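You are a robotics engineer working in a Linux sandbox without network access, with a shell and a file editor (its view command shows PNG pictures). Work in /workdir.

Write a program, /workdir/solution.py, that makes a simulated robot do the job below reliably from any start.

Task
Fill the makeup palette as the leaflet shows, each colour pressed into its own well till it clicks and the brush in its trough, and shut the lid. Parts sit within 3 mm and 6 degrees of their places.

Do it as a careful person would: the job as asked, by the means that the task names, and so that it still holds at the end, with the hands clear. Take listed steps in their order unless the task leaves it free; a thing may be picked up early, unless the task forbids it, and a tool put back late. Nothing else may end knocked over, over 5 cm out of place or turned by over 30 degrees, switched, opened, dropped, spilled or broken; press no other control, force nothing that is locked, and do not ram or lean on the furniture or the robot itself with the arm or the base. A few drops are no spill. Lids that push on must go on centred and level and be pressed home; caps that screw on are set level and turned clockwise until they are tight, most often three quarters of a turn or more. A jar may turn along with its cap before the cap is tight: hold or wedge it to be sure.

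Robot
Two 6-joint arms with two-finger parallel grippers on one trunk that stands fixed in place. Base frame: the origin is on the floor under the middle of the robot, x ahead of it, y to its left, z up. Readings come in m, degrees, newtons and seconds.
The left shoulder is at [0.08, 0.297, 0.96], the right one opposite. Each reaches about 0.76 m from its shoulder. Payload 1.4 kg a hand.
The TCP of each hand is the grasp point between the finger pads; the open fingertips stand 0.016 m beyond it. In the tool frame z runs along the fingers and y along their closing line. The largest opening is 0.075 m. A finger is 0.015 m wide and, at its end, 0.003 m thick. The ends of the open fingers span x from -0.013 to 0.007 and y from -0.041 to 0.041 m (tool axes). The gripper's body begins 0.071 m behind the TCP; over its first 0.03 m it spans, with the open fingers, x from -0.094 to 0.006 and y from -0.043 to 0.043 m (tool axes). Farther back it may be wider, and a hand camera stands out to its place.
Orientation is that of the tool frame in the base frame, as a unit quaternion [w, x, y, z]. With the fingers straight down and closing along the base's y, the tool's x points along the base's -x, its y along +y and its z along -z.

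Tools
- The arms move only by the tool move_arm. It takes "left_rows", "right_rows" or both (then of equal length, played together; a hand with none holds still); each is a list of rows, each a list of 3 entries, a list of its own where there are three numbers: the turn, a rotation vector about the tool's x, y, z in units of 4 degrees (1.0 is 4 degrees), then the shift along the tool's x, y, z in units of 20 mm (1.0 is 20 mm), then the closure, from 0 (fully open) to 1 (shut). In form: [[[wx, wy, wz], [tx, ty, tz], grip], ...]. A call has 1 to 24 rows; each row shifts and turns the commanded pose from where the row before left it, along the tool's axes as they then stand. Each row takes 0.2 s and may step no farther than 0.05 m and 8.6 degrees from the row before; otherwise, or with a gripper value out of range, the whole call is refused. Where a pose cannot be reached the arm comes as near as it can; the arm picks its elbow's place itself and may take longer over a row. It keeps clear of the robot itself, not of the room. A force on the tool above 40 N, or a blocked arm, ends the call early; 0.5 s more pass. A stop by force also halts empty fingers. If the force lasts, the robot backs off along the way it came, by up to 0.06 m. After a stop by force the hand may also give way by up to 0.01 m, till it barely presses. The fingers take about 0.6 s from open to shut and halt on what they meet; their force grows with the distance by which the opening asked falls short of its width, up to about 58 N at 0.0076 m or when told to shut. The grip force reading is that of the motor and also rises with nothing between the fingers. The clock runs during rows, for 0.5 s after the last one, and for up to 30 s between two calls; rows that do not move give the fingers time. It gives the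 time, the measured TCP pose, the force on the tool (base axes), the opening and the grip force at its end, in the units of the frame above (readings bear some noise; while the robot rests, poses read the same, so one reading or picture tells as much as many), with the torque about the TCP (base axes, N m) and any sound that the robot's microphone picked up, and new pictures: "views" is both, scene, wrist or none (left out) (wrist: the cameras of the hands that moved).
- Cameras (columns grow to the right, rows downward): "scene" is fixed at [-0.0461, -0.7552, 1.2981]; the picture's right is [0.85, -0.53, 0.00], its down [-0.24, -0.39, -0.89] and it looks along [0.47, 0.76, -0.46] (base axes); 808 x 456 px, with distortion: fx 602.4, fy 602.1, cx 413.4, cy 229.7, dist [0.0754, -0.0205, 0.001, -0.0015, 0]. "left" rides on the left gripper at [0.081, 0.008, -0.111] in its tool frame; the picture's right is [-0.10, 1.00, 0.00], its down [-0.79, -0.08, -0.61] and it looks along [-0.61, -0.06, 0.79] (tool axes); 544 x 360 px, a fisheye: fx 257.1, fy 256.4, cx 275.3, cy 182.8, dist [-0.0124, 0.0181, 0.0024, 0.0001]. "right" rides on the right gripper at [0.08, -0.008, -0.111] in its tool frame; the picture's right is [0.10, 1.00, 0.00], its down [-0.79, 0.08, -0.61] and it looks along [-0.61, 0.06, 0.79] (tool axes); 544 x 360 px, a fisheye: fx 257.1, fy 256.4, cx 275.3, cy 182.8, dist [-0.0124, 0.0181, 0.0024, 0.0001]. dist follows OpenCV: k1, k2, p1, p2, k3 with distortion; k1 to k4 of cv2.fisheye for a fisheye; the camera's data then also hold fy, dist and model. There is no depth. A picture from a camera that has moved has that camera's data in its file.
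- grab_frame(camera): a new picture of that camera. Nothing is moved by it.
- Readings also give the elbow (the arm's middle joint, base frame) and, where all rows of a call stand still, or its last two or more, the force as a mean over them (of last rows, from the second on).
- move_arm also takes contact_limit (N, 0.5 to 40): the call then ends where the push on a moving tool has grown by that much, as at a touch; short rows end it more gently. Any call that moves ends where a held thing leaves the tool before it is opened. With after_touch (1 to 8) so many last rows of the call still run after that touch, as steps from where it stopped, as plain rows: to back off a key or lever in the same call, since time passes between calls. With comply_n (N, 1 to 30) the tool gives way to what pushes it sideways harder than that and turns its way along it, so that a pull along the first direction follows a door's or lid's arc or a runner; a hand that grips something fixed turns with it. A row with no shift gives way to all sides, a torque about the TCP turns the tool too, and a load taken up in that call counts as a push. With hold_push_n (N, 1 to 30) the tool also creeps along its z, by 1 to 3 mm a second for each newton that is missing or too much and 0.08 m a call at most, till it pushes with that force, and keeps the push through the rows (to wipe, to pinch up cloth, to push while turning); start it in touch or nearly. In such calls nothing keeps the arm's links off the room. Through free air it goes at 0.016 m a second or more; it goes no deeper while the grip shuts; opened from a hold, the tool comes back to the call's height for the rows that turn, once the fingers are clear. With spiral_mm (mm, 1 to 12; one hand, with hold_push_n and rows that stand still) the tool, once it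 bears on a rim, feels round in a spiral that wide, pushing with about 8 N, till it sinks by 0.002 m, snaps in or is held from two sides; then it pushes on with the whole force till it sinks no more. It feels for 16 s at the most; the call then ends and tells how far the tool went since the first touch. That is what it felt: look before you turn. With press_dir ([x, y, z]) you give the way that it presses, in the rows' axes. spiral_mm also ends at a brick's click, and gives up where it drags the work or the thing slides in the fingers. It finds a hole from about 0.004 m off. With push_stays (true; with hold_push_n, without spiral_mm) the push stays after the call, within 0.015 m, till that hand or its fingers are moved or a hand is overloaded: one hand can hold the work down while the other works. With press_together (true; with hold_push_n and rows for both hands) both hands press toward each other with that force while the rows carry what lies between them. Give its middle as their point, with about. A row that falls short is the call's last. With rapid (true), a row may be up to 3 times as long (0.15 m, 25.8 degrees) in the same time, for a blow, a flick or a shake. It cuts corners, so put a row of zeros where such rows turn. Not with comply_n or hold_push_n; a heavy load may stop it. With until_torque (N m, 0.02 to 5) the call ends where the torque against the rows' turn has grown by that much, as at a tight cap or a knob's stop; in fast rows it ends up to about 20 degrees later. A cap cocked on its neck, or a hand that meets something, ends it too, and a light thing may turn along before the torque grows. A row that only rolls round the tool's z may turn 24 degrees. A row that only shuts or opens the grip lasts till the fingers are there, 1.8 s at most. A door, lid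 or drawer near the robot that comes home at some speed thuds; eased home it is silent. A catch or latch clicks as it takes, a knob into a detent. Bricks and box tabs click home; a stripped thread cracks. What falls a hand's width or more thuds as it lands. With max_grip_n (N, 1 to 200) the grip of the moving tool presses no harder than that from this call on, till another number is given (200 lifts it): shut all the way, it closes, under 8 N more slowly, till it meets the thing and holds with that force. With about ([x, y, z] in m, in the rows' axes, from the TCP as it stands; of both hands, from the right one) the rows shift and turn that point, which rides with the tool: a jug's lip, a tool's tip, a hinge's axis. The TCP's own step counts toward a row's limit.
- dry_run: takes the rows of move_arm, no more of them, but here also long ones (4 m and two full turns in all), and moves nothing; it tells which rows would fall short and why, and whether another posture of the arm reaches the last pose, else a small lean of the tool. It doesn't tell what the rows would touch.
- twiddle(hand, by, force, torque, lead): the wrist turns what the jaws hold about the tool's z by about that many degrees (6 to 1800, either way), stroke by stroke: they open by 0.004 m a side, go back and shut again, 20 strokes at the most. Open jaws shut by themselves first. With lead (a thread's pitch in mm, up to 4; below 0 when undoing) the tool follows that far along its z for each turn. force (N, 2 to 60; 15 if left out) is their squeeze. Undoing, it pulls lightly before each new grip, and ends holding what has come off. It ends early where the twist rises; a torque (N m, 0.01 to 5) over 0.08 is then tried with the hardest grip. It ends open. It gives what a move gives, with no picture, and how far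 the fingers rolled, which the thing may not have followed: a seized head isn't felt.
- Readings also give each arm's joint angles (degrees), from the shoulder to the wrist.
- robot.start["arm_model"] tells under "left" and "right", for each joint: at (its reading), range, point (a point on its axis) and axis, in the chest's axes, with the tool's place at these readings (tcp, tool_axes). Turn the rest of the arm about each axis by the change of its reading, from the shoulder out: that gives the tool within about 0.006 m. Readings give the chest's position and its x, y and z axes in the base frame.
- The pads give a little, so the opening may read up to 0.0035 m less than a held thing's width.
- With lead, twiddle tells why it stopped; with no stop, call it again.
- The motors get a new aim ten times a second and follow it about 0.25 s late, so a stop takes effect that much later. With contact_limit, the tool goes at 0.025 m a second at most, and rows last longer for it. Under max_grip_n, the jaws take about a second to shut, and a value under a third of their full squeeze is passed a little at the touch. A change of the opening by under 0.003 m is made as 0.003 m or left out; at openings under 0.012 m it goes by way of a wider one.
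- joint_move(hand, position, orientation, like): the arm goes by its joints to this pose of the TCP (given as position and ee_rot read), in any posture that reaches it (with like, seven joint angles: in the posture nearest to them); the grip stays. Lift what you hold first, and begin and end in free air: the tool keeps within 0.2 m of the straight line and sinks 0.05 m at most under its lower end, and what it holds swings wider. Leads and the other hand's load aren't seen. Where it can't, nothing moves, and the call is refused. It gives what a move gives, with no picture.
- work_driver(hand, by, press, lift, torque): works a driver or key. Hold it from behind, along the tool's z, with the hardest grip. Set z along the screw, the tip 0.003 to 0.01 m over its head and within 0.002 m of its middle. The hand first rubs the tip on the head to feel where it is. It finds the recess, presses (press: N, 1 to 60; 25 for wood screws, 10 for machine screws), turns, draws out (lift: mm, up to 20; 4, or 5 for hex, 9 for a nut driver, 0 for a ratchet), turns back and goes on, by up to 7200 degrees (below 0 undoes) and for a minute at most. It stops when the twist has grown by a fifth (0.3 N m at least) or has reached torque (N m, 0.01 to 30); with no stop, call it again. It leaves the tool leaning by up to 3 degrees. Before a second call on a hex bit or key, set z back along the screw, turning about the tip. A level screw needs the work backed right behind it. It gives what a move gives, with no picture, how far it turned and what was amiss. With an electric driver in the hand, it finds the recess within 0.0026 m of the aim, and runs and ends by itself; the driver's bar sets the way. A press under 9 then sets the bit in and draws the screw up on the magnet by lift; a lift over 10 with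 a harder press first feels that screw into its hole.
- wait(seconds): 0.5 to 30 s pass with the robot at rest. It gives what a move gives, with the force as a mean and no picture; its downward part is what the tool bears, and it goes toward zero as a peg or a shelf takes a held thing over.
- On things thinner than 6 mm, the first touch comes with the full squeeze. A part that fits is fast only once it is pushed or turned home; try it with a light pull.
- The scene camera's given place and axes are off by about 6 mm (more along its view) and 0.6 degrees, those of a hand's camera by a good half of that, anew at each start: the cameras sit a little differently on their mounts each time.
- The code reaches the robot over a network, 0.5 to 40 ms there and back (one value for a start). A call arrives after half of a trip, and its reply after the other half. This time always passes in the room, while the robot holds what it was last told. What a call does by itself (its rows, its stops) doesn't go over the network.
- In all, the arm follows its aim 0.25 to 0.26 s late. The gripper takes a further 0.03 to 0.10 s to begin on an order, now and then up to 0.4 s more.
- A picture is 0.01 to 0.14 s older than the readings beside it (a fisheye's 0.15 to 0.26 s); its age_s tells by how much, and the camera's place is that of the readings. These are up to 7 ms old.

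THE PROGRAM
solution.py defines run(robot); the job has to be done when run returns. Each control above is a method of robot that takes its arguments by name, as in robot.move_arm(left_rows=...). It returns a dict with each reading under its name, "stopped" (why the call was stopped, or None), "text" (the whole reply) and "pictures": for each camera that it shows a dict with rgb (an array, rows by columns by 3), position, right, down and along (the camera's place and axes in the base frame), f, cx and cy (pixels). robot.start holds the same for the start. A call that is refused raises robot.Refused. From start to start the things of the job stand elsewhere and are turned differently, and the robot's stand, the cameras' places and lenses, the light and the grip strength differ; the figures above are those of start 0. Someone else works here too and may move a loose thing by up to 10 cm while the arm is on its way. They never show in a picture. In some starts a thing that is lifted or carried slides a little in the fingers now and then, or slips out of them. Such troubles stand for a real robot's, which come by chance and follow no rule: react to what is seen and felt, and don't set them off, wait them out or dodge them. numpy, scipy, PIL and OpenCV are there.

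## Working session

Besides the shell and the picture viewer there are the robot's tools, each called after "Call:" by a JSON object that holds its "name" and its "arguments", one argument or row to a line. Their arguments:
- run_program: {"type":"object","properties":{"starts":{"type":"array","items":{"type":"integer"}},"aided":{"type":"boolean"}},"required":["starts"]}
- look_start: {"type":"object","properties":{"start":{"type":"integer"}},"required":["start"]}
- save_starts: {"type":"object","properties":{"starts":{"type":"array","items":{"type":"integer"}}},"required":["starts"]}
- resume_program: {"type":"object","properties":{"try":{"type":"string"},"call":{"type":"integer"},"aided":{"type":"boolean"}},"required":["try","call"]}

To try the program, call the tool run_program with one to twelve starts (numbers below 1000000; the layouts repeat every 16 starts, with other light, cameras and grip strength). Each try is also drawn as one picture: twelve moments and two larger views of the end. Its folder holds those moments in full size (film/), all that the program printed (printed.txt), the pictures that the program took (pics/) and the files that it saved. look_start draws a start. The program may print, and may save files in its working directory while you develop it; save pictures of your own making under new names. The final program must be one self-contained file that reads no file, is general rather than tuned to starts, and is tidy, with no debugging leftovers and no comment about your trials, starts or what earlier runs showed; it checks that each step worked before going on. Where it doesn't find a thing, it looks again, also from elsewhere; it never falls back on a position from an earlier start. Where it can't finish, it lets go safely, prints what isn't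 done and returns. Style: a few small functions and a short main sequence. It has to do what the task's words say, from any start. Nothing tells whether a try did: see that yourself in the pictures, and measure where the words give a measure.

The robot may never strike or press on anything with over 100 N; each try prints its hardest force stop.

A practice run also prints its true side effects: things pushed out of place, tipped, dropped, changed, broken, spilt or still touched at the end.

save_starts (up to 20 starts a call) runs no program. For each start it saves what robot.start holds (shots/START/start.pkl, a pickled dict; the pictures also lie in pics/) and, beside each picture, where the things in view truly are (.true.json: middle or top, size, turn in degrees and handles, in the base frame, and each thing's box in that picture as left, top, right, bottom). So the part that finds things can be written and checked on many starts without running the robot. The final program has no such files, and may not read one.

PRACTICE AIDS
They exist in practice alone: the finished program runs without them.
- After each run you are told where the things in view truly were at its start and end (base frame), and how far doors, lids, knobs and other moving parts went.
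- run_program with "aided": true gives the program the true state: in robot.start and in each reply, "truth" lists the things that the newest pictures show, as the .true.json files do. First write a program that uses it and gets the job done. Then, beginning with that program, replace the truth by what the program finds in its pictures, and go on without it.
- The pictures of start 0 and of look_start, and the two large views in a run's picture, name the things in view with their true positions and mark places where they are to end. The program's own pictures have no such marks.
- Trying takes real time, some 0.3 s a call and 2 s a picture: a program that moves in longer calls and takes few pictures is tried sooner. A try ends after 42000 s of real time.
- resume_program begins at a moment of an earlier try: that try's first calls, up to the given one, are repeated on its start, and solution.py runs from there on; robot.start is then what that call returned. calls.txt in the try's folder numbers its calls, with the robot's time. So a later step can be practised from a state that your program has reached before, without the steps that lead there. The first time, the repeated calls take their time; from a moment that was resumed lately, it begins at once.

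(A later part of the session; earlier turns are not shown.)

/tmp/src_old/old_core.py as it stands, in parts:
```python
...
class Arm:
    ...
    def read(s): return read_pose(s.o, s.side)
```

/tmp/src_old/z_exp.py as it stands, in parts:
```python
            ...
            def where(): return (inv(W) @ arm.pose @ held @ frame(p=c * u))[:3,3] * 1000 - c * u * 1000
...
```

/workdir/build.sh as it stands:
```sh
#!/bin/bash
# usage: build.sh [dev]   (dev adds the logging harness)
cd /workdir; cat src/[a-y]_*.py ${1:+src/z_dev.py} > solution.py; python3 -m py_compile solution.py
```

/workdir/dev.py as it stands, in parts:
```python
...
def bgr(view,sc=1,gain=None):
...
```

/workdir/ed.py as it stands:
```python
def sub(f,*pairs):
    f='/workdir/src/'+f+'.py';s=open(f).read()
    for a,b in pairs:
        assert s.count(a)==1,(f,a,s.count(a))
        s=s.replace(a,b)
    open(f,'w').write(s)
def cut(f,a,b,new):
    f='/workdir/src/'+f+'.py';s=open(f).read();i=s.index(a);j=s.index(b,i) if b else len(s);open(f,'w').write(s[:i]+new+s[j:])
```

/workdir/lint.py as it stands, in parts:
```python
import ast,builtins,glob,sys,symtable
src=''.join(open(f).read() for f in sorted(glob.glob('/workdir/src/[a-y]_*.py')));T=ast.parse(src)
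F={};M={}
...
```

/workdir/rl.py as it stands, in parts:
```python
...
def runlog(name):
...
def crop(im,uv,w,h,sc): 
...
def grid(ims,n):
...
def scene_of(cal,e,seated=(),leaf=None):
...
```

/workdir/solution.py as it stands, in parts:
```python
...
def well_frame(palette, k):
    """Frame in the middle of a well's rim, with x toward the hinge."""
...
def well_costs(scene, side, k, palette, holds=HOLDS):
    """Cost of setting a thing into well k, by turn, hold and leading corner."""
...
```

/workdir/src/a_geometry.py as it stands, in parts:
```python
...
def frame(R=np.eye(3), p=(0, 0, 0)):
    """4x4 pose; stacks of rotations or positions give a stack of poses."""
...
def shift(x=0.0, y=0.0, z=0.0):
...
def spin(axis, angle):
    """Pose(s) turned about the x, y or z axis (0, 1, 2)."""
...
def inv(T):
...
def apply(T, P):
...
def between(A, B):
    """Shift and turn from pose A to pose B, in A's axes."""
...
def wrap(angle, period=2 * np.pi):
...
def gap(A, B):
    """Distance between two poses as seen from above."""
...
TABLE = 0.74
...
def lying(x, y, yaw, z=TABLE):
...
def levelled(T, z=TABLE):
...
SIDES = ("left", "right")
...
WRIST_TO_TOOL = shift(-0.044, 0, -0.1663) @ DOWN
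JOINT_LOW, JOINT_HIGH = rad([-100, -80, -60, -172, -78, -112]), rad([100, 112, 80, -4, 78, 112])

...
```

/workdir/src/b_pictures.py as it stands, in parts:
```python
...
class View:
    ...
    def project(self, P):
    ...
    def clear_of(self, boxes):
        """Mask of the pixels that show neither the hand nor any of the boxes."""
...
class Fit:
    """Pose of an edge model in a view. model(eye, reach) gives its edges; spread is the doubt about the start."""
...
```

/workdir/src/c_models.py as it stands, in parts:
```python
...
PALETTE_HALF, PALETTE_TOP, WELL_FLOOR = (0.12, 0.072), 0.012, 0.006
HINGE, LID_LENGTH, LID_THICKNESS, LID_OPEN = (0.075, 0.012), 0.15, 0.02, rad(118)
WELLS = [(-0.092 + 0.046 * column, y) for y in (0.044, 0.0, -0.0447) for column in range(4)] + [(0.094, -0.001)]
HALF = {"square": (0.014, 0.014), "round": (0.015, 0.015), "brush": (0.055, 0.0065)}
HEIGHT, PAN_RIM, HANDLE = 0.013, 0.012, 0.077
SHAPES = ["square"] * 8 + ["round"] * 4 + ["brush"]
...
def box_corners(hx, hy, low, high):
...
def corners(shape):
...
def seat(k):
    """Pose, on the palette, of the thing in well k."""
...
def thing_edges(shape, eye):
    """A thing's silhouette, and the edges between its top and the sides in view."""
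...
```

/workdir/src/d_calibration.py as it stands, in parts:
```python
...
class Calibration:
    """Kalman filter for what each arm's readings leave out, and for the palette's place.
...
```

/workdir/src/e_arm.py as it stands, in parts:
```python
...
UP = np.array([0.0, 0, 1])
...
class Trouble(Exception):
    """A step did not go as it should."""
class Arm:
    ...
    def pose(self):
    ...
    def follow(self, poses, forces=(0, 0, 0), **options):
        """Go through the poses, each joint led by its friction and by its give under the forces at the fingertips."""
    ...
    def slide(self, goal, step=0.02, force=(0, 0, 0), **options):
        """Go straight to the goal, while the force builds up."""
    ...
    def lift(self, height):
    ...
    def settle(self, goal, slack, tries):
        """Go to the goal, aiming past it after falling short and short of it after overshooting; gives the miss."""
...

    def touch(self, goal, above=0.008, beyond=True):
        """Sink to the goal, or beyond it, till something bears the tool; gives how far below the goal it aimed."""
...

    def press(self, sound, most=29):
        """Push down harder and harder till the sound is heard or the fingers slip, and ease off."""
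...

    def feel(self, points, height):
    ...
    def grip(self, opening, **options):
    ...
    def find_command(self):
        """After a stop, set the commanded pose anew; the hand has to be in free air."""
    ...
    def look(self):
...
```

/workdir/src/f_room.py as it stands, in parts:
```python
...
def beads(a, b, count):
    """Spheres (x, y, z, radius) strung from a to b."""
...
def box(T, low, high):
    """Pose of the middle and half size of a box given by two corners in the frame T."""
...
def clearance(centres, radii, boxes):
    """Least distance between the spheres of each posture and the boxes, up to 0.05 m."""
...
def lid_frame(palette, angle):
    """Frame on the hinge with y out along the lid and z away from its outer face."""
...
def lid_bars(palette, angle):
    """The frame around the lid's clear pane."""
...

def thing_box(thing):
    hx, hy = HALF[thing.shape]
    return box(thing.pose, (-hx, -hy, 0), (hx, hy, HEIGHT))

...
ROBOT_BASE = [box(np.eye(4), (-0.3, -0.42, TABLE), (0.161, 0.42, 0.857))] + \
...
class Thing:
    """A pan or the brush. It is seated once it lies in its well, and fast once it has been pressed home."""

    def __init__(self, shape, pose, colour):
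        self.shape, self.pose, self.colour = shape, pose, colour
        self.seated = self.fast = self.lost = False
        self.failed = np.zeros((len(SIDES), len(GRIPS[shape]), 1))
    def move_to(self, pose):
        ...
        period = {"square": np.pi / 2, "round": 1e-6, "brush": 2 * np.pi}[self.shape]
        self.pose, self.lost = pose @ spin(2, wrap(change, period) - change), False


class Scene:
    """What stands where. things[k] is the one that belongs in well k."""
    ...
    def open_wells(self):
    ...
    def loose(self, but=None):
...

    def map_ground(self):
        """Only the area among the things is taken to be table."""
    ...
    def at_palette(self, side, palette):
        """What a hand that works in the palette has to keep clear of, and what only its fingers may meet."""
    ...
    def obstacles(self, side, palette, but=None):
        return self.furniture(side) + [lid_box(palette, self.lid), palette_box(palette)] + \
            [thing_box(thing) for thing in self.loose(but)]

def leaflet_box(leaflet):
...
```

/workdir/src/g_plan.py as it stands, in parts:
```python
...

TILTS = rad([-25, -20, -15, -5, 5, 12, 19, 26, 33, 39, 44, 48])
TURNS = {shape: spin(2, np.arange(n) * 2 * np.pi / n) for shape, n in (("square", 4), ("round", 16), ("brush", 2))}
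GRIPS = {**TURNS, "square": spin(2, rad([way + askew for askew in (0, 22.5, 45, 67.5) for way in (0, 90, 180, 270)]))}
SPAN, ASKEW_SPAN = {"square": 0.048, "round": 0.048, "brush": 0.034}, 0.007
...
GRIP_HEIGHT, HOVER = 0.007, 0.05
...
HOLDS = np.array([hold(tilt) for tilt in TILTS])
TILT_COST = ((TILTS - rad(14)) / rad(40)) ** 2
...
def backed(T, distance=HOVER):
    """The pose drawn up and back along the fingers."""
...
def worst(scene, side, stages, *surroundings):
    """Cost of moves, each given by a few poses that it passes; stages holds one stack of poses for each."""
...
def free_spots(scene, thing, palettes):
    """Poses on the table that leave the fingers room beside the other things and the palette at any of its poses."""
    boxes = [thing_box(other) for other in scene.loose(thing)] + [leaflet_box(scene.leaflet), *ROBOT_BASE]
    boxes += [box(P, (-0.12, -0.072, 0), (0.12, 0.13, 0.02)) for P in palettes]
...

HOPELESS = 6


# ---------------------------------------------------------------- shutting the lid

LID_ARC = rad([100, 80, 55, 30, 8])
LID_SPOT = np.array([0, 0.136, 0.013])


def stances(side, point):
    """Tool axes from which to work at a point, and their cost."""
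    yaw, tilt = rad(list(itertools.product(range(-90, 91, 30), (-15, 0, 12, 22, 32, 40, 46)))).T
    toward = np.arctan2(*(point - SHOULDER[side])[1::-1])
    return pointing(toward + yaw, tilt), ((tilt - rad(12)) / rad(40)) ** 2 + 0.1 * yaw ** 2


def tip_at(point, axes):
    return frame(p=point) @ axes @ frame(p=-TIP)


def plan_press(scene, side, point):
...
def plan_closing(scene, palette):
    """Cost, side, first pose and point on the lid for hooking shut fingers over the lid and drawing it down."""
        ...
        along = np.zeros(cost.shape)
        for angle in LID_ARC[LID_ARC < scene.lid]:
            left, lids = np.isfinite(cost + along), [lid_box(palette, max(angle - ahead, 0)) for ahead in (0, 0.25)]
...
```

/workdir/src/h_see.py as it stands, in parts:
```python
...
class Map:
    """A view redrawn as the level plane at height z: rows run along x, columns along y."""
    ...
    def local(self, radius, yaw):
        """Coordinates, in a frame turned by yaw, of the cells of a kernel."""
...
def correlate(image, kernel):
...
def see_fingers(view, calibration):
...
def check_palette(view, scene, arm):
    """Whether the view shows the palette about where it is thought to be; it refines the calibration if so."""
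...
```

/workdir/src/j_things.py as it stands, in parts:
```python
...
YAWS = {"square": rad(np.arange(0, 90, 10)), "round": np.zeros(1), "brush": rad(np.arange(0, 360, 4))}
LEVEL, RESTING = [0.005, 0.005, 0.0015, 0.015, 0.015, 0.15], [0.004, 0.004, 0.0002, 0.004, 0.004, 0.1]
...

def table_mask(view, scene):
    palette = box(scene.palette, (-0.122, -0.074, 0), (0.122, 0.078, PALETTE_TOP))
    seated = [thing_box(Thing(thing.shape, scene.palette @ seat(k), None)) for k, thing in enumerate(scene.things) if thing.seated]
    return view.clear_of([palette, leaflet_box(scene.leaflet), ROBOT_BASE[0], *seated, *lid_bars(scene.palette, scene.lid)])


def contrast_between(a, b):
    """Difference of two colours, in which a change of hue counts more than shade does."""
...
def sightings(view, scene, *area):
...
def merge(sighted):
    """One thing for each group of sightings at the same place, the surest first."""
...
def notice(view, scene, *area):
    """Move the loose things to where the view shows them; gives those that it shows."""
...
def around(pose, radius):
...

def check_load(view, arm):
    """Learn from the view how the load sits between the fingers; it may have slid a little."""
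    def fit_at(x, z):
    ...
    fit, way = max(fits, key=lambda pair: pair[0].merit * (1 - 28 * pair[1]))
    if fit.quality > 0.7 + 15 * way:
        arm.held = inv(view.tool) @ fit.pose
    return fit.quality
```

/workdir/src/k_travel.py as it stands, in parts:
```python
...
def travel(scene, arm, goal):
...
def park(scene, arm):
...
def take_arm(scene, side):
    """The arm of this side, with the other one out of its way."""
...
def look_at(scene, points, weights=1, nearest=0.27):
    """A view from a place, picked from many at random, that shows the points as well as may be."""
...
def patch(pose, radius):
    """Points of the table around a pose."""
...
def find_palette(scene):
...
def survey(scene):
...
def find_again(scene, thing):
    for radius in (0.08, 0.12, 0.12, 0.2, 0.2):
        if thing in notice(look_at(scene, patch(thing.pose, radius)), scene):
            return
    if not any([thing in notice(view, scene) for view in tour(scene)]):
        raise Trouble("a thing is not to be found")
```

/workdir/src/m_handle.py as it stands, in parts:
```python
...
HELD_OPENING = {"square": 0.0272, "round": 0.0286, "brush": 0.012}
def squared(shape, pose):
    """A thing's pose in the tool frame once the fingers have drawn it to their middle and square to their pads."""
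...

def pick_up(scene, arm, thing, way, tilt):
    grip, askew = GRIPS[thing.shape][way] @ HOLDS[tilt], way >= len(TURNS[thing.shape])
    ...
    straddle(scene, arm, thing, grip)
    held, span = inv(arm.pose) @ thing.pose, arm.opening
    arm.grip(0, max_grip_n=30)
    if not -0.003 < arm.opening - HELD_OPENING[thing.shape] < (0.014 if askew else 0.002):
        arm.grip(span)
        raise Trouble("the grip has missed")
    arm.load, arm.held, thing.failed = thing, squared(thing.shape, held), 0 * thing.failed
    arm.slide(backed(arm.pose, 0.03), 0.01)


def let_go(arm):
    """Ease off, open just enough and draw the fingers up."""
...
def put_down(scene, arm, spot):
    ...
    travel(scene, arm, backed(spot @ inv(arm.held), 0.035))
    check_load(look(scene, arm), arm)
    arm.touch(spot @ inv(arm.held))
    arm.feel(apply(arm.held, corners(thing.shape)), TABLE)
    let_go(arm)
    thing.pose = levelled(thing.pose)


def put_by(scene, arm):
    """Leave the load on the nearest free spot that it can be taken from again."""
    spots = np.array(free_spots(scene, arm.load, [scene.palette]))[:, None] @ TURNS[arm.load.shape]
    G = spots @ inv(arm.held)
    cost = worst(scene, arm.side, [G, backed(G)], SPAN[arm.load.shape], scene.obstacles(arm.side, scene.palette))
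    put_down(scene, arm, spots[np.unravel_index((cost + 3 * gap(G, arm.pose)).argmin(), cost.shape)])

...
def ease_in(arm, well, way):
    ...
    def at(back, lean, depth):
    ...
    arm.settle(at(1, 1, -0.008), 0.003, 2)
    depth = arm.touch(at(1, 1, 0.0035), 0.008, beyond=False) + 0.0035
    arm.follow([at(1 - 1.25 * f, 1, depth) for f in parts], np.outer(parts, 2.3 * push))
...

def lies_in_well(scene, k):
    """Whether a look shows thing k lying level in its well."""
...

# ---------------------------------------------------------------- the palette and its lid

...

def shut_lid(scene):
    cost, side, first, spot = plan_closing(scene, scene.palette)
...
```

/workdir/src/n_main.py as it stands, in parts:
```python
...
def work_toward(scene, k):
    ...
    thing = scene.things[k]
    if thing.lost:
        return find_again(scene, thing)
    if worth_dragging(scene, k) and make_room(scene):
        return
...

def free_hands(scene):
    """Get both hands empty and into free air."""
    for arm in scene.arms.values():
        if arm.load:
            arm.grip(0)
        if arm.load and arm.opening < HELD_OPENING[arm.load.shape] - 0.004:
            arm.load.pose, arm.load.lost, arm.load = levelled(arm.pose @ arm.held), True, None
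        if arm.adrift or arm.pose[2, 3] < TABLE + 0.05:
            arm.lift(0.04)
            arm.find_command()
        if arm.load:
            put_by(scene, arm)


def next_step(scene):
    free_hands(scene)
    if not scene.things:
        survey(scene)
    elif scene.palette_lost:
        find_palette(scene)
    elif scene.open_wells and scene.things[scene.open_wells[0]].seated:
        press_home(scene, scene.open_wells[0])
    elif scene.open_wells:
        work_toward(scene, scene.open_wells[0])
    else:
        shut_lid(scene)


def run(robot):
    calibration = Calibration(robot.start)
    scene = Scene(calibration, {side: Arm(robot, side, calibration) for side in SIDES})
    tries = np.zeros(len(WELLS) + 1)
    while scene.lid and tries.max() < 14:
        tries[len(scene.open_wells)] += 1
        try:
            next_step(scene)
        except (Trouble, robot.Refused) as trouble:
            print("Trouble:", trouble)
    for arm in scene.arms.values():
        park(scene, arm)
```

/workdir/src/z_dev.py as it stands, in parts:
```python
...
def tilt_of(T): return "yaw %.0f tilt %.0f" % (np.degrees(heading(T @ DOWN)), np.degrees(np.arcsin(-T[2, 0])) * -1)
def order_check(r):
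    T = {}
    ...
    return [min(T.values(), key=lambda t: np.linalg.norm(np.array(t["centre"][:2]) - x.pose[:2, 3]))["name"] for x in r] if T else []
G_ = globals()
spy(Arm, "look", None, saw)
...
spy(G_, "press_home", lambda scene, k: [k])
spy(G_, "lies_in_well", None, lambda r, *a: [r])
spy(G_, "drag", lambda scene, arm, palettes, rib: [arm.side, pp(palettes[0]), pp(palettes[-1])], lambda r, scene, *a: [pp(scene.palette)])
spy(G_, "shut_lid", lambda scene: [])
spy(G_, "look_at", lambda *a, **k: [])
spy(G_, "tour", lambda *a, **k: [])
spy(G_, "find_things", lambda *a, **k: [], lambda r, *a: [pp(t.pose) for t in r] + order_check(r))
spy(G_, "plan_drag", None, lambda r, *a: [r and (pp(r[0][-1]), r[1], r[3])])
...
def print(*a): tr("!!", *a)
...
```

```bash
cd /workdir && export OMP_NUM_THREADS=1 OPENBLAS_NUM_THREADS=1 && cat > /tmp/e.py <<'E'
import sys;sys.path.insert(0,'/workdir')
from ed import *
sub('a_geometry',("-80, -60, -172","-80, -63, -172"))
cut('e_arm','    def touch(','    def press(','''    def touch(self, goal, beyond=True):
        """Sink to the goal, or beyond it, till something bears the tool; gives how far below the goal it aimed."""
        self.slide(shift(z=0.008) @ goal, 0.008)
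        free = min(self.support, 3.5)
        for below in np.arange(0.001, 0.035, 0.003):
            before = self.pose[2, 3]
            self.slide(shift(z=-below) @ goal, 0.004)
            borne, height = self.support > free + 1.6, self.pose[2, 3]
            if (borne and (before - height < 0.0012 or self.support > 7)) if beyond else (borne or height < goal[2, 3]):
                return below
        raise Trouble("felt nothing")

''')
sub('f_room',
('''    """A pan or the brush. It is seated once it lies in its well, and fast once it has been pressed home."""
''','''    """A pan or the brush: seated once it lies in its well, fast once pressed home, fallen if it may be on the palette."""
'''),
("self.seated = self.fast = self.lost = False","self.seated = self.fast = self.lost = self.fallen = False"),
("""        self.pose, self.lost = pose @ spin(2, wrap(change, period) - change), False
""","""        self.pose, self.lost, self.fallen = pose @ spin(2, wrap(change, period) - change), False, False

    def fall(self, pose):
        self.pose, self.seated, self.lost, self.fallen = levelled(pose), False, True, True
"""),
("""    def map_ground(self):""","""    def seated_boxes(self):
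        return [thing_box(thing.shape, self.palette @ seat(k)) for k, thing in enumerate(self.things) if thing.seated]

    def map_ground(self):"""),
("""def thing_box(thing):
    hx, hy = HALF[thing.shape]
    return box(thing.pose, (""","""def thing_box(shape, pose):
    hx, hy = HALF[shape]
    return box(pose, ("""),
("[thing_box(thing) for thing in self.loose(but)]","self.loose_boxes(but)"),
("""    def seated_boxes(self):""","""    def loose_boxes(self, but):
        return [thing_box(thing.shape, thing.pose) for thing in self.loose(but)]

    def seated_boxes(self):"""),
)
sub('g_plan',("39, 44, 48])","39, 44, 48, 51])"),
("[thing_box(other) for other in scene.loose(thing)] +","scene.loose_boxes(thing) +"),
('''HOPELESS = 6

''','''HOPELESS = 6


def plan_rescue(scene, thing):
    """Side and tool pose for taking a thing off the palette; the fingers stay above any seated pan in their way."""
    turned = thing.pose @ GRIPS[thing.shape]
    path = beads((0, -0.033, 0, 0.007), (0, 0.033, 0, 0.007), 8)
    crowded = clearance(apply(turned, path[:, :3]), path[:, 3], scene.seated_boxes()) < 0
    tips = np.where(crowded, WELL_FLOOR + HEIGHT, PALETTE_TOP) + 0.0015
    G = (frame(p=np.outer(tips - PALETTE_TOP - GRIP_HEIGHT, UP)) @ turned)[:, None] @ HOLDS
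    cost = [worst(scene, side, [G, backed(G)], SPAN[thing.shape] + ASKEW_SPAN, *scene.at_palette(side, scene.palette))
            for side in SIDES] + TILT_COST + 0.5 * thing.failed + crowded[:, None]
    cost[:, len(TURNS[thing.shape]):] += 0.4
    if not np.isfinite(cost.min()):
        raise Trouble("a fallen thing is out of reach")
    side, way, tilt = np.unravel_index(cost.argmin(), cost.shape)
    thing.failed[side, way] += 1
    return SIDES[side], G[way, tilt]

'''))
cut('j_things','def table_mask','def contrast_between','''def table_mask(view, scene):
    palette = box(scene.palette, (-0.122, -0.074, 0), (0.122, 0.078, PALETTE_TOP))
    return view.clear_of([palette, leaflet_box(scene.leaflet), ROBOT_BASE[0], *scene.seated_boxes(),
                          *lid_bars(scene.palette, scene.lid)])


''')
sub('j_things',
('''def check_load(view, arm):
    """Learn from the view how the load sits between the fingers; it may have slid a little."""''',
'''def notice_on_palette(view, scene, thing):
    """Move a fallen thing to where the view shows a patch of its colour on the palette; tells whether there is one."""
    mask = view.clear_of(lid_bars(scene.palette, scene.lid))
    top = Map(view, TABLE + 0.02, 0.002, mask, *around(scene.palette, 0.18))
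    outside = (np.abs(apply(inv(scene.palette), top.points)[..., :2]) - PALETTE_HALF).max(-1)
    table = top.rgb[top.valid & (outside > 0.02)]
    if not len(table):
        return False
    tone = 100 * top.rgb / np.median(table, 0)
    unlike = [contrast_between(tone, other.colour) for other in [thing] + [t for t in scene.things if t.seated]]
    alike, found = (np.argmin(unlike, 0) == 0) & (unlike[0] < 0.35) & (outside < 0.002) & top.valid, []
    for yaw in YAWS[thing.shape]:
        x, y = top.local(0.06, yaw)
        beyond = np.maximum(np.abs(x) - min(HALF[thing.shape][0], HANDLE / 2), np.abs(y) - HALF[thing.shape][1])
        score = correlate(alike, ((beyond < 0) - 0.6 * ((beyond > 0.005) & (beyond < 0.011))) / (beyond < 0).sum())
        found.append((score.max(), *top.points.reshape(-1, 3)[score.argmax(), :2], yaw))
    score, *place = max(found)
    if score > 0.4:
        thing.pose, thing.lost = lying(*place, TABLE + PALETTE_TOP), False
    return score > 0.4


def lies_in_well(view, scene, k):
    def top_edges(eye, reach):
        edges = thing_edges(SHAPES[k], eye)
        return edges[edges[:, 2] > 0.01]
    place = scene.palette @ seat(k)
    fit = Fit(view, view.rgb, view.clear_of(lid_bars(scene.palette, scene.lid)), top_edges, place, LEVEL, (4, 3, 2))
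    return fit.quality > 0.75 and (np.abs(between(place, fit.pose)[[0, 1, 5]]) < (0.006, 0.0035, 0.07)).all()


def check_load(view, arm):
    """Learn from the view how the load sits between the fingers, where it may have slid; tells whether it did."""'''),
("""    if fit.quality > 0.7 + 15 * way:
        arm.held = inv(view.tool) @ fit.pose
    return fit.quality
""","""    good = fit.quality > 0.7 + 15 * way
    if good:
        arm.held = inv(view.tool) @ fit.pose
    return good
"""))
sub('k_travel',
("""        if thing in notice(look_at(scene, patch(thing.pose, radius)), scene):
            return
""","""        view = look_at(scene, patch(thing.pose, radius))
        if thing in notice(view, scene) or thing.fallen and notice_on_palette(view, scene, thing):
            return
"""))
sub('m_handle',
("""    check_load(look(scene, arm), arm)
    arm.touch(spot @ inv(arm.held))
    arm.feel(apply(arm.held, corners(thing.shape)), TABLE)
    let_go(arm)
    thing.pose = levelled(thing.pose)
""","""    known = check_load(look(scene, arm), arm)
    arm.touch(spot @ inv(arm.held))
    if known:
        arm.feel(apply(arm.held, corners(thing.shape)), TABLE)
    let_go(arm)
    thing.pose, thing.fallen = levelled(thing.pose), False
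"""),
("np.array(free_spots(scene, arm.load, [scene.palette]))[:, None]","np.array(free_spots(scene, arm.load, [scene.palette]) + [levelled(arm.load.pose)])[:, None]"),
("(cost + 3 * gap(G, arm.pose)).argmin()","(cost.clip(0, HOPELESS) + 3 * gap(G, arm.pose)).argmin()"),
("at(1, 1, 0.0035), 0.008, beyond=False)","at(1, 1, 0.0035), beyond=False)"),
("""    held, span = inv(arm.pose) @ thing.pose, arm.opening
    arm.grip(0, max_grip_n=30)
    if not -0.003 < arm.opening - HELD_OPENING[thing.shape] < (0.014 if askew else 0.002):
        arm.grip(span)
        raise Trouble("the grip has missed")
    arm.load, arm.held, thing.failed = thing, squared(thing.shape, held), 0 * thing.failed
    arm.slide(backed(arm.pose, 0.03), 0.01)
""","""    take_hold(arm, thing, askew)


def rescue(scene, thing):
    \"\"\"Take a thing that has fallen on the palette, and put it on the table.\"\"\"
    side, goal = plan_rescue(scene, thing)
    arm, before, thing.lost = take_arm(scene, side), thing.pose, True
    arm.grip(SPAN[thing.shape] + ASKEW_SPAN)
    travel(scene, arm, backed(goal))
    view = look(scene, arm)
    check_palette(view, scene, arm)
    if not notice_on_palette(view, scene, thing) or gap(before, thing.pose) > 0.02:
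        raise Trouble("the fallen thing lies elsewhere")
    goal, thing.lost = frame(p=(thing.pose - before)[:3, 3]) @ goal, True
    arm.settle(backed(goal, 0.02), 0.003, 2)
    arm.touch(goal, beyond=False)
    take_hold(arm, thing, True)
    put_by(scene, arm)
"""),
("""def pick_up(""","""def take_hold(arm, thing, askew):
    held, span = inv(arm.pose) @ thing.pose, arm.opening
    arm.grip(0, max_grip_n=30)
    if not -0.003 < arm.opening - HELD_OPENING[thing.shape] < (0.014 if askew else 0.002):
        arm.grip(span)
        raise Trouble("the grip has missed")
    arm.load, arm.held, thing.failed, thing.lost = thing, squared(thing.shape, held), 0 * thing.failed, False
    arm.slide(backed(arm.pose, 0.03), 0.01)


def pick_up("""))
cut('m_handle','def lies_in_well','# ---------------------------------------------------------------- the palette and its lid','''def seen_in_well(scene, k):
    points = apply(scene.palette @ seat(k), corners(SHAPES[k]))
    return any(lies_in_well(look_at(scene, points, nearest=0.2), scene, k) for _ in range(3))


def press_home(scene, k):
    """Press a pan that lies in its well till it snaps in. The brush doesn't snap: it gets a light push and a look."""
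    thing, brush = scene.things[k], SHAPES[k] == "brush"
    for _ in range(2):
        snapped = press_on(scene, apply(scene.palette @ seat(k), (0, 0, HEIGHT)), "snap", 7 if brush else 29)
        there = snapped or seen_in_well(scene, k)
        thing.fast = snapped or brush and there
        if thing.fast:
            return
        if not there:
            break
    thing.fall(scene.palette @ seat(k))
    raise Trouble("a thing doesn't sit right in its well")


''')
cut('m_handle','def shut_lid',None,'''def draw_lid_down(scene):
    """Hook shut fingers over the lid and follow its arc; tells whether that has already made it click."""
    cost, side, first, spot = plan_closing(scene, scene.palette)
    if not np.isfinite(cost):
        raise Trouble("the lid is out of reach")
    arm = take_arm(scene, side)
    arm.grip(0)
    travel(scene, arm, backed(first, 0.04))
    arm.settle(first, 0.005, 2)
    arm.heard, axes, angles = "", frame(first[:3, :3]), np.arange(LID_OPEN - 0.1, 0.1, -0.08)
    arm.follow([tip_at(apply(lid_frame(scene.palette, angle), spot), axes) for angle in angles])
    arm.lift(0.02)
    return "click" in arm.heard


def shut_lid(scene):
    """Draw the lid down and press it till it clicks. Without the click it is taken to be open still."""
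    clicked = draw_lid_down(scene)
    scene.lid = LID_ARC[-1]
    try:
        for _ in range(2):
            clicked = clicked or press_on(scene, apply(lid_frame(scene.palette, 0), LID_SPOT), "click", 29, 0.035)
    finally:
        scene.lid = 0 if clicked else LID_OPEN
    if not clicked:
        look_at(scene, apply(scene.palette, box_corners(*PALETTE_HALF, 0, PALETTE_TOP)))
        raise Trouble("the lid has not clicked")


''')
sub('g_plan',("LID_ARC[LID_ARC < scene.lid]","LID_ARC"))
cut('n_main','def free_hands',None,'''def free_hands(scene):
    """Get both hands empty and into free air."""
    for arm in scene.arms.values():
        if arm.load:
            arm.grip(0)
            if arm.opening < HELD_OPENING[arm.load.shape] - 0.004:
                arm.load.fall(arm.pose @ arm.held)
                arm.load = None
        if arm.adrift or arm.pose[2, 3] < TABLE + 0.05:
            arm.lift(0.04)
            arm.find_command()
        if arm.load:
            put_by(scene, arm)


def next_step(scene):
    free_hands(scene)
    strays = [thing for thing in scene.things if thing.lost or thing.fallen]
    if not scene.things:
        survey(scene)
    elif scene.palette_lost:
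        find_palette(scene)
    elif strays:
        (find_again if strays[0].lost else rescue)(scene, strays[0])
    elif scene.open_wells:
        k = scene.open_wells[0]
        (press_home if scene.things[k].seated else work_toward)(scene, k)
    else:
        shut_lid(scene)


def withdraw(scene):
    free_hands(scene)
    for arm in scene.arms.values():
        park(scene, arm)


def worked(robot, step, scene):
    try:
        step(scene)
    except (Trouble, robot.Refused) as trouble:
        print("Trouble:", trouble)
        return False
    return True


def run(robot):
    calibration = Calibration(robot.start)
    scene = Scene(calibration, {side: Arm(robot, side, calibration) for side in SIDES})
    steps = np.zeros(len(WELLS) + 1)
    while scene.lid and steps.max() < 25:
        steps[len(scene.open_wells)] += 1
        worked(robot, next_step, scene)
    clear = any(worked(robot, withdraw, scene) for _ in range(4))
    undone = [f"well {k + 1} ({SHAPES[k]})" for k in scene.open_wells] + ["the lid"] * bool(scene.lid)
    undone += [] if clear else ["drawing the arms back"]
    print("Not done: " + ", ".join(undone) if undone else "The palette is filled and shut.")
''')
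sub('n_main',("""    if thing.lost:
        return find_again(scene, thing)
""",""))
sub('z_dev',('spy(G_, "lies_in_well", None, lambda r, *a: [r])','spy(G_, "lies_in_well", None, lambda r, *a: [r])\nspy(G_, "notice_on_palette", None, lambda r, v, s, t: [r, pp(t.pose), true_near(t.pose[:3, 3])])\nspy(G_, "rescue", lambda s, t: [s.things.index(t)])'),
(" + order_check(r))",")"))
cut('z_dev','def order_check','G_ = globals()','')
E
python3 /tmp/e.py && ./build.sh dev && python3 lint.py
```

```text
unused: {'hold', 'well_rim'}
unused attrs: {'edges'}
long lines: [612, 854, 1311, 1516, 1791] lines 2053
```

```bash
cd /workdir && cat > inject_drop.py <<'E'

# ---- dev: drop the load over the palette
_set_in, DROPS = set_in, {1, 3, 5, 7, 8, 10, 12}
def set_in(scene, arm, k):
    if k in DROPS:
        DROPS.remove(k)
        cost = well_costs(scene, arm.side, k, scene.palette, inv(arm.held)[None])[:1 if k == 12 else None, 0]
        goal = backed(well_frame(scene.palette, k) @ TURNS[SHAPES[k]][cost.min(1).argmin()] @ inv(arm.held), 0.035)
        travel(scene, arm, frame(p=np.r_[scene.rng.uniform(-0.03, 0.0), scene.rng.uniform(-0.025, 0.025), 0]) @ goal)
        arm.grip(0.05); arm.lift(0.01)
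        raise Trouble("injected drop")
    return _set_in(scene, arm, k)
E
cat inject_drop.py >> solution.py
```

```text
(no output)
```

Call:
{"name": "run_program", "arguments": {
  "starts": [32,34,36],
  "aided": true
}}

```text
start 32: the program ran to its end; ended at 472 s after 295 calls; force stops 0; side effects: none; picture: runs/024_start32/film.png
truly, at the start (base frame, m): makeup palette middle [0.466, 0.014, 0.746], turned -89.0 degrees; palette brush middle [0.523, -0.289, 0.746], turned -85.0 degrees; eye shadow pan middle [0.306, 0.136, 0.746], turned 91.0 degrees; eye shadow pan middle [0.356, -0.075, 0.746], turned -134.0 degrees; eye shadow pan middle [0.364, 0.197, 0.746], turned 163.0 degrees; eye shadow pan middle [0.454, 0.21, 0.746], turned 171.0 degrees; eye shadow pan middle [0.332, 0.384, 0.746], turned 87.0 degrees; eye shadow pan middle [0.447, 0.315, 0.746], turned 110.0 degrees; eye shadow pan middle [0.396, 0.249, 0.746], turned -3.0 degrees; eye shadow pan middle [0.478, 0.415, 0.746], turned 37.0 degrees; blush pan middle [0.401, -0.203, 0.746], turned -2.0 degrees; blush pan middle [0.349, 0.042, 0.746], turned -143.0 degrees; blush pan middle [0.394, -0.29, 0.746], turned -48.0 degrees; blush pan middle [0.569, -0.188, 0.746], turned -78.0 degrees; palette lid middle [0.585, 0.017, 0.814], turned to 118.0 degrees (shut 0.0, open 118.0); palette leaflet middle [0.66, 0.339, 0.873], turned -89.0 degrees
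truly, at the end (base frame, m): makeup palette middle [0.467, 0.017, 0.746], turned -89.0 degrees; palette brush middle [0.523, -0.289, 0.746], turned -85.0 degrees; eye shadow pan middle [0.51, 0.11, 0.753], turned -179.0 degrees; eye shadow pan middle [0.511, 0.064, 0.753], turned -89.0 degrees; eye shadow pan middle [0.512, 0.018, 0.753], turned 91.0 degrees; eye shadow pan middle [0.5, -0.024, 0.759], turned -179.0 degrees; eye shadow pan middle [0.332, 0.384, 0.746], turned 87.0 degrees; eye shadow pan middle [0.447, 0.315, 0.746], turned 110.0 degrees; eye shadow pan middle [0.396, 0.249, 0.746], turned -3.0 degrees; eye shadow pan middle [0.478, 0.415, 0.746], turned 37.0 degrees; blush pan middle [0.401, -0.203, 0.746], turned -2.0 degrees; blush pan middle [0.349, 0.042, 0.746], turned -143.0 degrees; blush pan middle [0.394, -0.29, 0.746], turned -48.0 degrees; blush pan middle [0.569, -0.188, 0.746], turned -78.0 degrees; door lever middle [0.139, 0.622, 1.021], turned to -0.0 degrees (shut 0.0, open 40.0); palette leaflet middle [0.66, 0.339, 0.873], turned -89.0 degrees
truly, parts that move: palette lid turns from 0 (shut) to 118 (open) degrees: 118 at the start, 118 to 118 on the way, 118 at the end; door lever turns from 0 (shut) to 40 (open) degrees: -0 at the start, -0 to -0 on the way, -0 at the end
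END t 472.4 calls 295 empty [3, 4, 5, 6, 7, 8, 9, 10, 11, 12] lid 2.059488517353309

start 34: the program ran to its end; ended at 466 s after 307 calls; force stops 0; side effects: none; picture: runs/024_start34/film.png
truly, at the start (base frame, m): makeup palette middle [0.489, -0.01, 0.746], turned -87.0 degrees; palette brush middle [0.517, -0.23, 0.746], turned 0.0 degrees; eye shadow pan middle [0.371, 0.144, 0.746], turned -110.0 degrees; eye shadow pan middle [0.448, 0.363, 0.746], turned 83.0 degrees; eye shadow pan middle [0.401, 0.275, 0.746], turned -14.0 degrees; eye shadow pan middle [0.31, 0.322, 0.746], turned -109.0 degrees; eye shadow pan middle [0.372, -0.088, 0.746], turned 104.0 degrees; eye shadow pan middle [0.346, 0.217, 0.746], turned 142.0 degrees; eye shadow pan middle [0.456, 0.212, 0.746], turned 163.0 degrees; eye shadow pan middle [0.296, 0.158, 0.746], turned -144.0 degrees; blush pan middle [0.384, -0.211, 0.746], turned 3.0 degrees; blush pan middle [0.427, -0.268, 0.746], turned -96.0 degrees; blush pan middle [0.312, -0.141, 0.746], turned 90.0 degrees; blush pan middle [0.376, 0.046, 0.746], turned 1.0 degrees; palette lid middle [0.608, -0.005, 0.814], turned to 118.0 degrees (shut 0.0, open 118.0); palette leaflet middle [0.644, 0.345, 0.873], turned -88.0 degrees
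truly, at the end (base frame, m): makeup palette middle [0.485, -0.008, 0.746], turned -86.0 degrees; palette brush middle [0.517, -0.23, 0.746], turned 0.0 degrees; eye shadow pan middle [0.524, 0.087, 0.753], turned -87.0 degrees; eye shadow pan middle [0.527, 0.041, 0.753], turned 4.0 degrees; eye shadow pan middle [0.53, -0.005, 0.753], turned -87.0 degrees; eye shadow pan middle [0.496, -0.081, 0.759], turned 159.0 degrees; eye shadow pan middle [0.372, -0.088, 0.746], turned 104.0 degrees; eye shadow pan middle [0.346, 0.217, 0.746], turned 142.0 degrees; eye shadow pan middle [0.456, 0.212, 0.746], turned 163.0 degrees; eye shadow pan middle [0.296, 0.158, 0.746], turned -144.0 degrees; blush pan middle [0.384, -0.211, 0.746], turned 3.0 degrees; blush pan middle [0.427, -0.268, 0.746], turned -96.0 degrees; blush pan middle [0.312, -0.141, 0.746], turned 90.0 degrees; blush pan middle [0.376, 0.046, 0.746], turned 1.0 degrees; door lever middle [0.139, 0.622, 1.021], turned to -0.0 degrees (shut 0.0, open 40.0); palette leaflet middle [0.644, 0.345, 0.873], turned -88.0 degrees
truly, parts that move: palette lid turns from 0 (shut) to 118 (open) degrees: 118 at the start, 118 to 118 on the way, 118 at the end; door lever turns from 0 (shut) to 40 (open) degrees: -0 at the start, -0 to -0 on the way, -0 at the end
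END t 465.9 calls 307 empty [3, 4, 5, 6, 7, 8, 9, 10, 11, 12] lid 2.059488517353309

start 36: the program ran to its end; ended at 497 s after 303 calls; force stops 0; side effects: none; picture: runs/024_start36/film.png
truly, at the start (base frame, m): makeup palette middle [0.375, -0.043, 0.746], turned -90.0 degrees; palette brush middle [0.52, -0.158, 0.746], turned 115.0 degrees; eye shadow pan middle [0.235, 0.01, 0.746], turned -170.0 degrees; eye shadow pan middle [0.268, -0.201, 0.746], turned -78.0 degrees; eye shadow pan middle [0.297, 0.209, 0.746], turned -54.0 degrees; eye shadow pan middle [0.246, 0.282, 0.746], turned 21.0 degrees; eye shadow pan middle [0.235, 0.109, 0.746], turned -165.0 degrees; eye shadow pan middle [0.399, 0.216, 0.746], turned 72.0 degrees; eye shadow pan middle [0.195, -0.074, 0.746], turned 78.0 degrees; eye shadow pan middle [0.223, 0.17, 0.746], turned -152.0 degrees; blush pan middle [0.373, -0.266, 0.746], turned -119.0 degrees; blush pan middle [0.526, -0.382, 0.746], turned 24.0 degrees; blush pan middle [0.278, -0.323, 0.746], turned -105.0 degrees; blush pan middle [0.354, -0.444, 0.746], turned -25.0 degrees; palette lid middle [0.494, -0.042, 0.814], turned to 118.0 degrees (shut 0.0, open 118.0); palette leaflet middle [0.584, 0.255, 0.873], turned -90.0 degrees
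truly, at the end (base frame, m): makeup palette middle [0.373, -0.042, 0.746], turned -89.0 degrees; palette brush middle [0.52, -0.158, 0.746], turned 115.0 degrees; eye shadow pan middle [0.416, 0.051, 0.753], turned -89.0 degrees; eye shadow pan middle [0.417, 0.005, 0.753], turned -89.0 degrees; eye shadow pan middle [0.418, -0.041, 0.753], turned 1.0 degrees; eye shadow pan middle [0.405, -0.104, 0.759], turned 90.0 degrees; eye shadow pan middle [0.235, 0.109, 0.746], turned -165.0 degrees; eye shadow pan middle [0.399, 0.216, 0.746], turned 72.0 degrees; eye shadow pan middle [0.195, -0.074, 0.746], turned 78.0 degrees; eye shadow pan middle [0.223, 0.17, 0.746], turned -152.0 degrees; blush pan middle [0.373, -0.266, 0.746], turned -119.0 degrees; blush pan middle [0.526, -0.382, 0.746], turned 24.0 degrees; blush pan middle [0.278, -0.323, 0.746], turned -105.0 degrees; blush pan middle [0.354, -0.444, 0.746], turned -25.0 degrees; palette leaflet middle [0.584, 0.255, 0.873], turned -90.0 degrees; palette lid middle [0.492, -0.04, 0.814], turned to 118.0 degrees (shut 0.0, open 118.0)
truly, parts that move: palette lid turns from 0 (shut) to 118 (open) degrees: 118 at the start, 118 to 118 on the way, 118 at the end; door lever turns from 0 (shut) to 40 (open) degrees: -0 at the start, -0 to -0 on the way, -0 at the end
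END t 496.7 calls 303 empty [3, 4, 5, 6, 7, 8, 9, 10, 11, 12] lid 2.059488517353309
```

```bash
cd /workdir; for s in 32 34 36; do echo == $s; grep -vE "route ->|settle ->|check_palette|look -> |look_at" runs/024_start$s/trace.txt | awk '/injected/{n++} n>=1' | grep -E "!!|rescue|notice_on|put_down|fill " | cut -c1-210 | sed -E "s/'size.*'yaw'/yaw/; s/'name': //" | head -14; done
```

```text
== 32
 124.5  80 !! Trouble: injected drop
 136.0  85 notice_on_palette -> True (0.508,0.074,10) {'eye shadow pan', 'centre': [0.5, 0.073, 0.759], yaw: -83.0, 'tilt': 0, 'foot_top_z': [0.752, 0.765]}
 136.0  85 rescue 1
 146.1  89  notice_on_palette -> True (0.503,0.065,0) {'eye shadow pan', 'centre': [0.5, 0.073, 0.759], yaw: -83.0, 'tilt': 0, 'foot_top_z': [0.752, 0.765]}
 152.8  94  put_down (0.340,0.125,-120)
 164.0 103 fill 1 0.18 left 26.00
 208.7 140 fill 2 0.36 left 19.00
 256.8 179 fill 3 0.29 left 26.00
 276.5 194 !! Trouble: injected drop
 283.6 198 notice_on_palette -> True (0.513,-0.016,80) {'eye shadow pan', 'centre': [0.5, -0.025, 0.759], yaw: -178.0, 'tilt': 0, 'foot_top_z': [0.752, 0.765]}
 283.6 198 rescue 3
 292.9 202  notice_on_palette -> True (0.447,0.089,80) {'eye shadow pan', 'centre': [0.508, 0.11, 0.753], yaw: -178.0, 'tilt': 0, 'foot_top_z': [0.746, 0.759]}
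 292.9 202 !! Trouble: the fallen thing lies elsewhere
 292.9 202 rescue 3
== 34
 117.5  80 !! Trouble: injected drop
 128.4  85 notice_on_palette -> True (0.512,0.017,0) {'eye shadow pan', 'centre': [0.516, 0.022, 0.759], yaw: 3.0, 'tilt': 0, 'foot_top_z': [0.752, 0.765]}
 128.4  85 rescue 1
 138.1  89  notice_on_palette -> True (0.512,0.016,0) {'eye shadow pan', 'centre': [0.516, 0.022, 0.759], yaw: 3.0, 'tilt': 0, 'foot_top_z': [0.752, 0.765]}
 144.8  94  put_down (0.340,-0.025,-120)
 158.6 103 fill 1 0.18 left 26.00
 207.6 143 fill 2 0.27 left 26.00
 258.3 182 fill 3 0.74 left 33.00
 280.3 197 !! Trouble: injected drop
 291.8 202 notice_on_palette -> True (0.428,-0.121,10) {'eye shadow pan', 'centre': [0.372, -0.088, 0.746], yaw: 104.0, 'tilt': 0, 'foot_top_z': [0.74, 0.753]}
 291.8 202 rescue 3
 296.3 205  notice_on_palette -> True (0.428,-0.123,10) {'eye shadow pan', 'centre': [0.372, -0.088, 0.746], yaw: 104.0, 'tilt': 0, 'foot_top_z': [0.74, 0.753]}
 303.9 210 !! Trouble: the grip has missed
 308.9 214 notice_on_palette -> True (0.427,-0.126,10) {'eye shadow pan', 'centre': [0.372, -0.088, 0.746], yaw: 104.0, 'tilt': 0, 'foot_top_z': [0.74, 0.753]}
== 36
 146.5  89 !! Trouble: injected drop
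 152.7  93 notice_on_palette -> True (0.405,-0.019,80) {'eye shadow pan', 'centre': [0.408, -0.013, 0.759], yaw: 180.0, 'tilt': 0, 'foot_top_z': [0.752, 0.765]}
 152.7  93 rescue 1
 158.0  96  notice_on_palette -> True (0.405,-0.021,80) {'eye shadow pan', 'centre': [0.408, -0.013, 0.759], yaw: 180.0, 'tilt': 0, 'foot_top_z': [0.752, 0.765]}
 164.7 101  put_down (0.390,0.125,60)
 177.2 110 fill 1 0.18 left 26.00
 228.3 149 fill 2 0.28 left 26.00
 274.1 186 fill 3 0.76 left 19.00
 296.4 199 !! Trouble: injected drop
 306.7 204 notice_on_palette -> True (0.415,-0.152,80) {'eye shadow pan', 'centre': [0.405, -0.104, 0.759], yaw: 90.0, 'tilt': 0, 'foot_top_z': [0.752, 0.765]}
 306.7 204 rescue 3
 311.8 207  notice_on_palette -> True (0.381,0.016,70) {'eye shadow pan', 'centre': [0.417, 0.005, 0.753], yaw: -89.0, 'tilt': 0, 'foot_top_z': [0.746, 0.759]}
 311.8 207 !! Trouble: the fallen thing lies elsewhere
 311.8 207 rescue 3
```

```bash
cd /workdir && export OMP_NUM_THREADS=1 OPENBLAS_NUM_THREADS=1; cat > t2.py <<'E'
from rl import *
ims=[]
for s,c0 in ((32,194),(34,197),(36,199)):
    d,cal,view=runlog('024_start%d'%s)
    idx=[i for i,e in enumerate(d['views']) if e['call']>c0][:2]
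    for i in idx:
        v,e=view(i);S,a=scene_of(cal,e,range(3));see_fingers(v,cal);check_palette(v,S,a)
        t=[t for t in e['truth'] if 'pan' in t['name'] and abs(t['centre'][2]-.759)<.002][0]
        c=crop(bgr(v,2),v.project(np.array(t['centre'])),220,150,2);cv2.putText(c,'%d #%d'%(s,i),(3,14),0,.5,(0,255,255));ims.append(c)
grid(ims,3)
E
python3 t2.py
```

```text
(no output)
```

View /workdir/v/a.png

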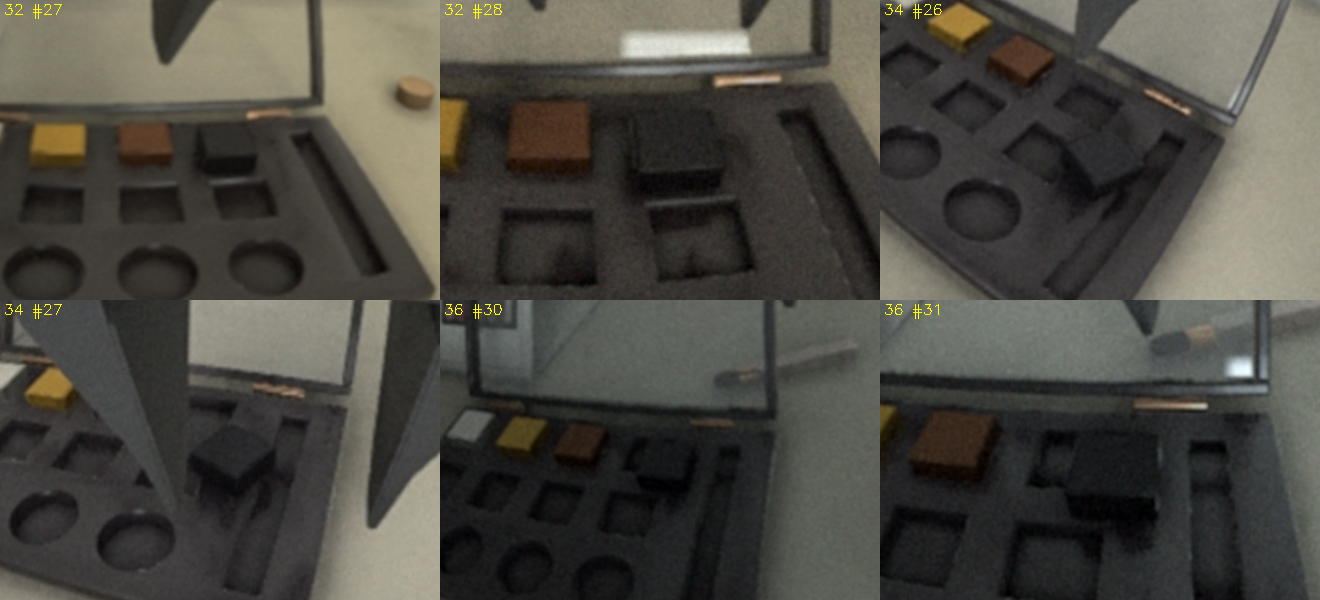

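```bash
cd /workdir && export OMP_NUM_THREADS=1 OPENBLAS_NUM_THREADS=1 && cat > /tmp/e.py <<'E'
import sys;sys.path.insert(0,'/workdir')
from ed import *
cut('j_things','    table = top.rgb[top.valid & (outside','    for yaw in YAWS[thing.shape]:\n        x, y = top.local(0.06','''    table, palette, found = top.valid & (outside > 0.02), top.valid & (outside < 0.002), []
    if not (table.any() and palette.any()):
        return False
    tone = 100 * top.rgb / np.median(top.rgb[table], 0)
    rivals = [np.median(tone[palette], 0)] + [other.colour for other in scene.things if other.seated]
    unlike = [contrast_between(tone, colour) for colour in [thing.colour] + rivals]
    alike = (np.argmin(unlike, 0) == 0) & (unlike[0] < 0.35) & palette
''')
E
python3 /tmp/e.py; cat > t7.py <<'E'
from rl import *
import re
for r in sorted(glob.glob('runs/'+sys.argv[1]+'*')):
    d,cal,view=runlog(r[5:]);L=open(r+'/trace.txt').read().split('\n');out=[]
    places=[tuple(map(float,m)) for m in re.findall(r'\(([-.\d]+),([-.\d]+),[-\d]+\)',[l for l in L if 'find_things ->' in l][0])]
    # colours from the survey views
    S,a=scene_of(cal,d['views'][9]);sighted=[]
    for i in range(10):
        v,e=view(i);cal.state=d['views'][12]['state'].copy();v.place(cal);sighted+=sightings(v,S)
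    T=merge(sighted);col=[min(T,key=lambda t:np.linalg.norm(t.pose[:2,3]-p)).colour for p in places]
    for l in L:
        if m:=re.search(r'fill (\d+)',l): k=int(m.group(1))
        if m:=re.search(r'look -> #(\d+)',l): i=int(m.group(1))
        if 'notice_on_palette' in l and len(out)<40:
            v,e=view(i);S,a=scene_of(cal,e,range(k));see_fingers(v,cal);check_palette(v,S,a)
            for t,c in zip(S.things,col): t.colour=c
            ok=notice_on_palette(v,S,S.things[k]);t=[t for t in e['truth'] if ('pan' in t['name'] or 'brush' in t['name']) and t['centre'][2]>.7545]
            out.append('%d:%s'%(k,'%.0f'%(1000*np.linalg.norm(S.things[k].pose[:2,3]-t[0]['centre'][:2])) if ok and t else ok))
    print(r,*out)
E
python3 t7.py 024
```

```text
runs/024_start32 1:11 1:9 3:57 3:13 3:95 3:15 3:12 3:165 3:9 3:4 3:9 3:9 3:139 3:12 3:1 3:9 3:13 3:11 3:11 3:11 3:168 3:103 3:13 3:12 3:12 3:10
runs/024_start34 1:8 1:7 3:123 3:122 3:62 3:5 3:70 3:169 3:158 3:103 3:47 3:6 3:104 3:106 3:142 3:101 3:6 3:108 3:14 3:152 3:66 3:13 3:11 3:138 3:7 3:15
runs/024_start36 1:7 1:7 3:8 3:5 3:11 3:6 3:123 3:2 3:18 3:8 3:13 3:5 3:146 3:87 3:103 3:10 3:7 3:27 3:100 3:6 3:7 3:113 3:7 3:66 3:116 3:146
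```

```bash
cd /workdir && export OMP_NUM_THREADS=1 OPENBLAS_NUM_THREADS=1 && sed -e "s/^import re/import re,inspect\nsrc=open('src\/j_things.py').read();src=src[src.index('def notice_on_palette'):src.index('def lies_in_well')].replace('return score > 0.4','global DBG;DBG=(alike,tone,top);return score');exec(src)/" -e "s/if ok and t else ok))/if ok and t else ok)+'(%.2f)'%ok); ims.append(np.ascontiguousarray((DBG[1]*2.5+DBG[0][...,None]*[60,0,0]).clip(0,255).astype(np.uint8)[::-1,::-1,::-1][20:160,10:170]*DBG[2].valid[::-1,::-1,None][20:160,10:170]))/" -e "s/^for r in/ims=[]\nfor r in/" t7.py > t2.py; echo "grid([cv2.resize(i,None,fx=1.05,fy=1.05) for i in ims[2:10]+ims[28:36]+ims[54:62]],8)" >> t2.py; python3 t2.py 024
```

```text
runs/024_start32 1:11(1.00) 1:9(1.00) 3:57(0.87) 3:13(0.77) 3:95(0.75) 3:15(0.70) 3:12(0.88) 3:165(0.78) 3:9(0.87) 3:4(0.72) 3:9(0.89) 3:9(0.72) 3:139(0.69) 3:12(0.78) 3:1(0.73) 3:9(0.91) 3:13(0.75) 3:11(0.81) 3:11(0.80) 3:11(0.81) 3:168(0.88) 3:103(0.73) 3:13(0.79) 3:12(0.81) 3:12(0.88) 3:10(0.91)
runs/024_start34 1:8(1.00) 1:7(1.00) 3:123(0.89) 3:122(0.87) 3:62(0.83) 3:5(0.81) 3:70(0.77) 3:169(0.61) 3:158(0.70) 3:103(0.83) 3:47(0.71) 3:6(0.68) 3:104(0.71) 3:106(0.95) 3:142(0.82) 3:101(0.88) 3:6(0.63) 3:108(0.91) 3:14(0.73) 3:152(0.79) 3:66(0.87) 3:13(0.83) 3:11(0.79) 3:138(0.67) 3:7(0.72) 3:15(0.90)
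runs/024_start36 1:7(1.00) 1:7(1.00) 3:8(0.82) 3:5(0.89) 3:11(0.80) 3:6(0.86) 3:123(0.87) 3:2(0.92) 3:18(0.79) 3:8(0.86) 3:13(0.75) 3:5(0.87) 3:146(0.90) 3:87(0.95) 3:103(0.89) 3:10(0.84) 3:7(0.86) 3:27(0.71) 3:100(0.60) 3:6(0.89) 3:7(0.84) 3:113(0.76) 3:7(0.85) 3:66(0.91) 3:116(0.71) 3:146(0.87)
```

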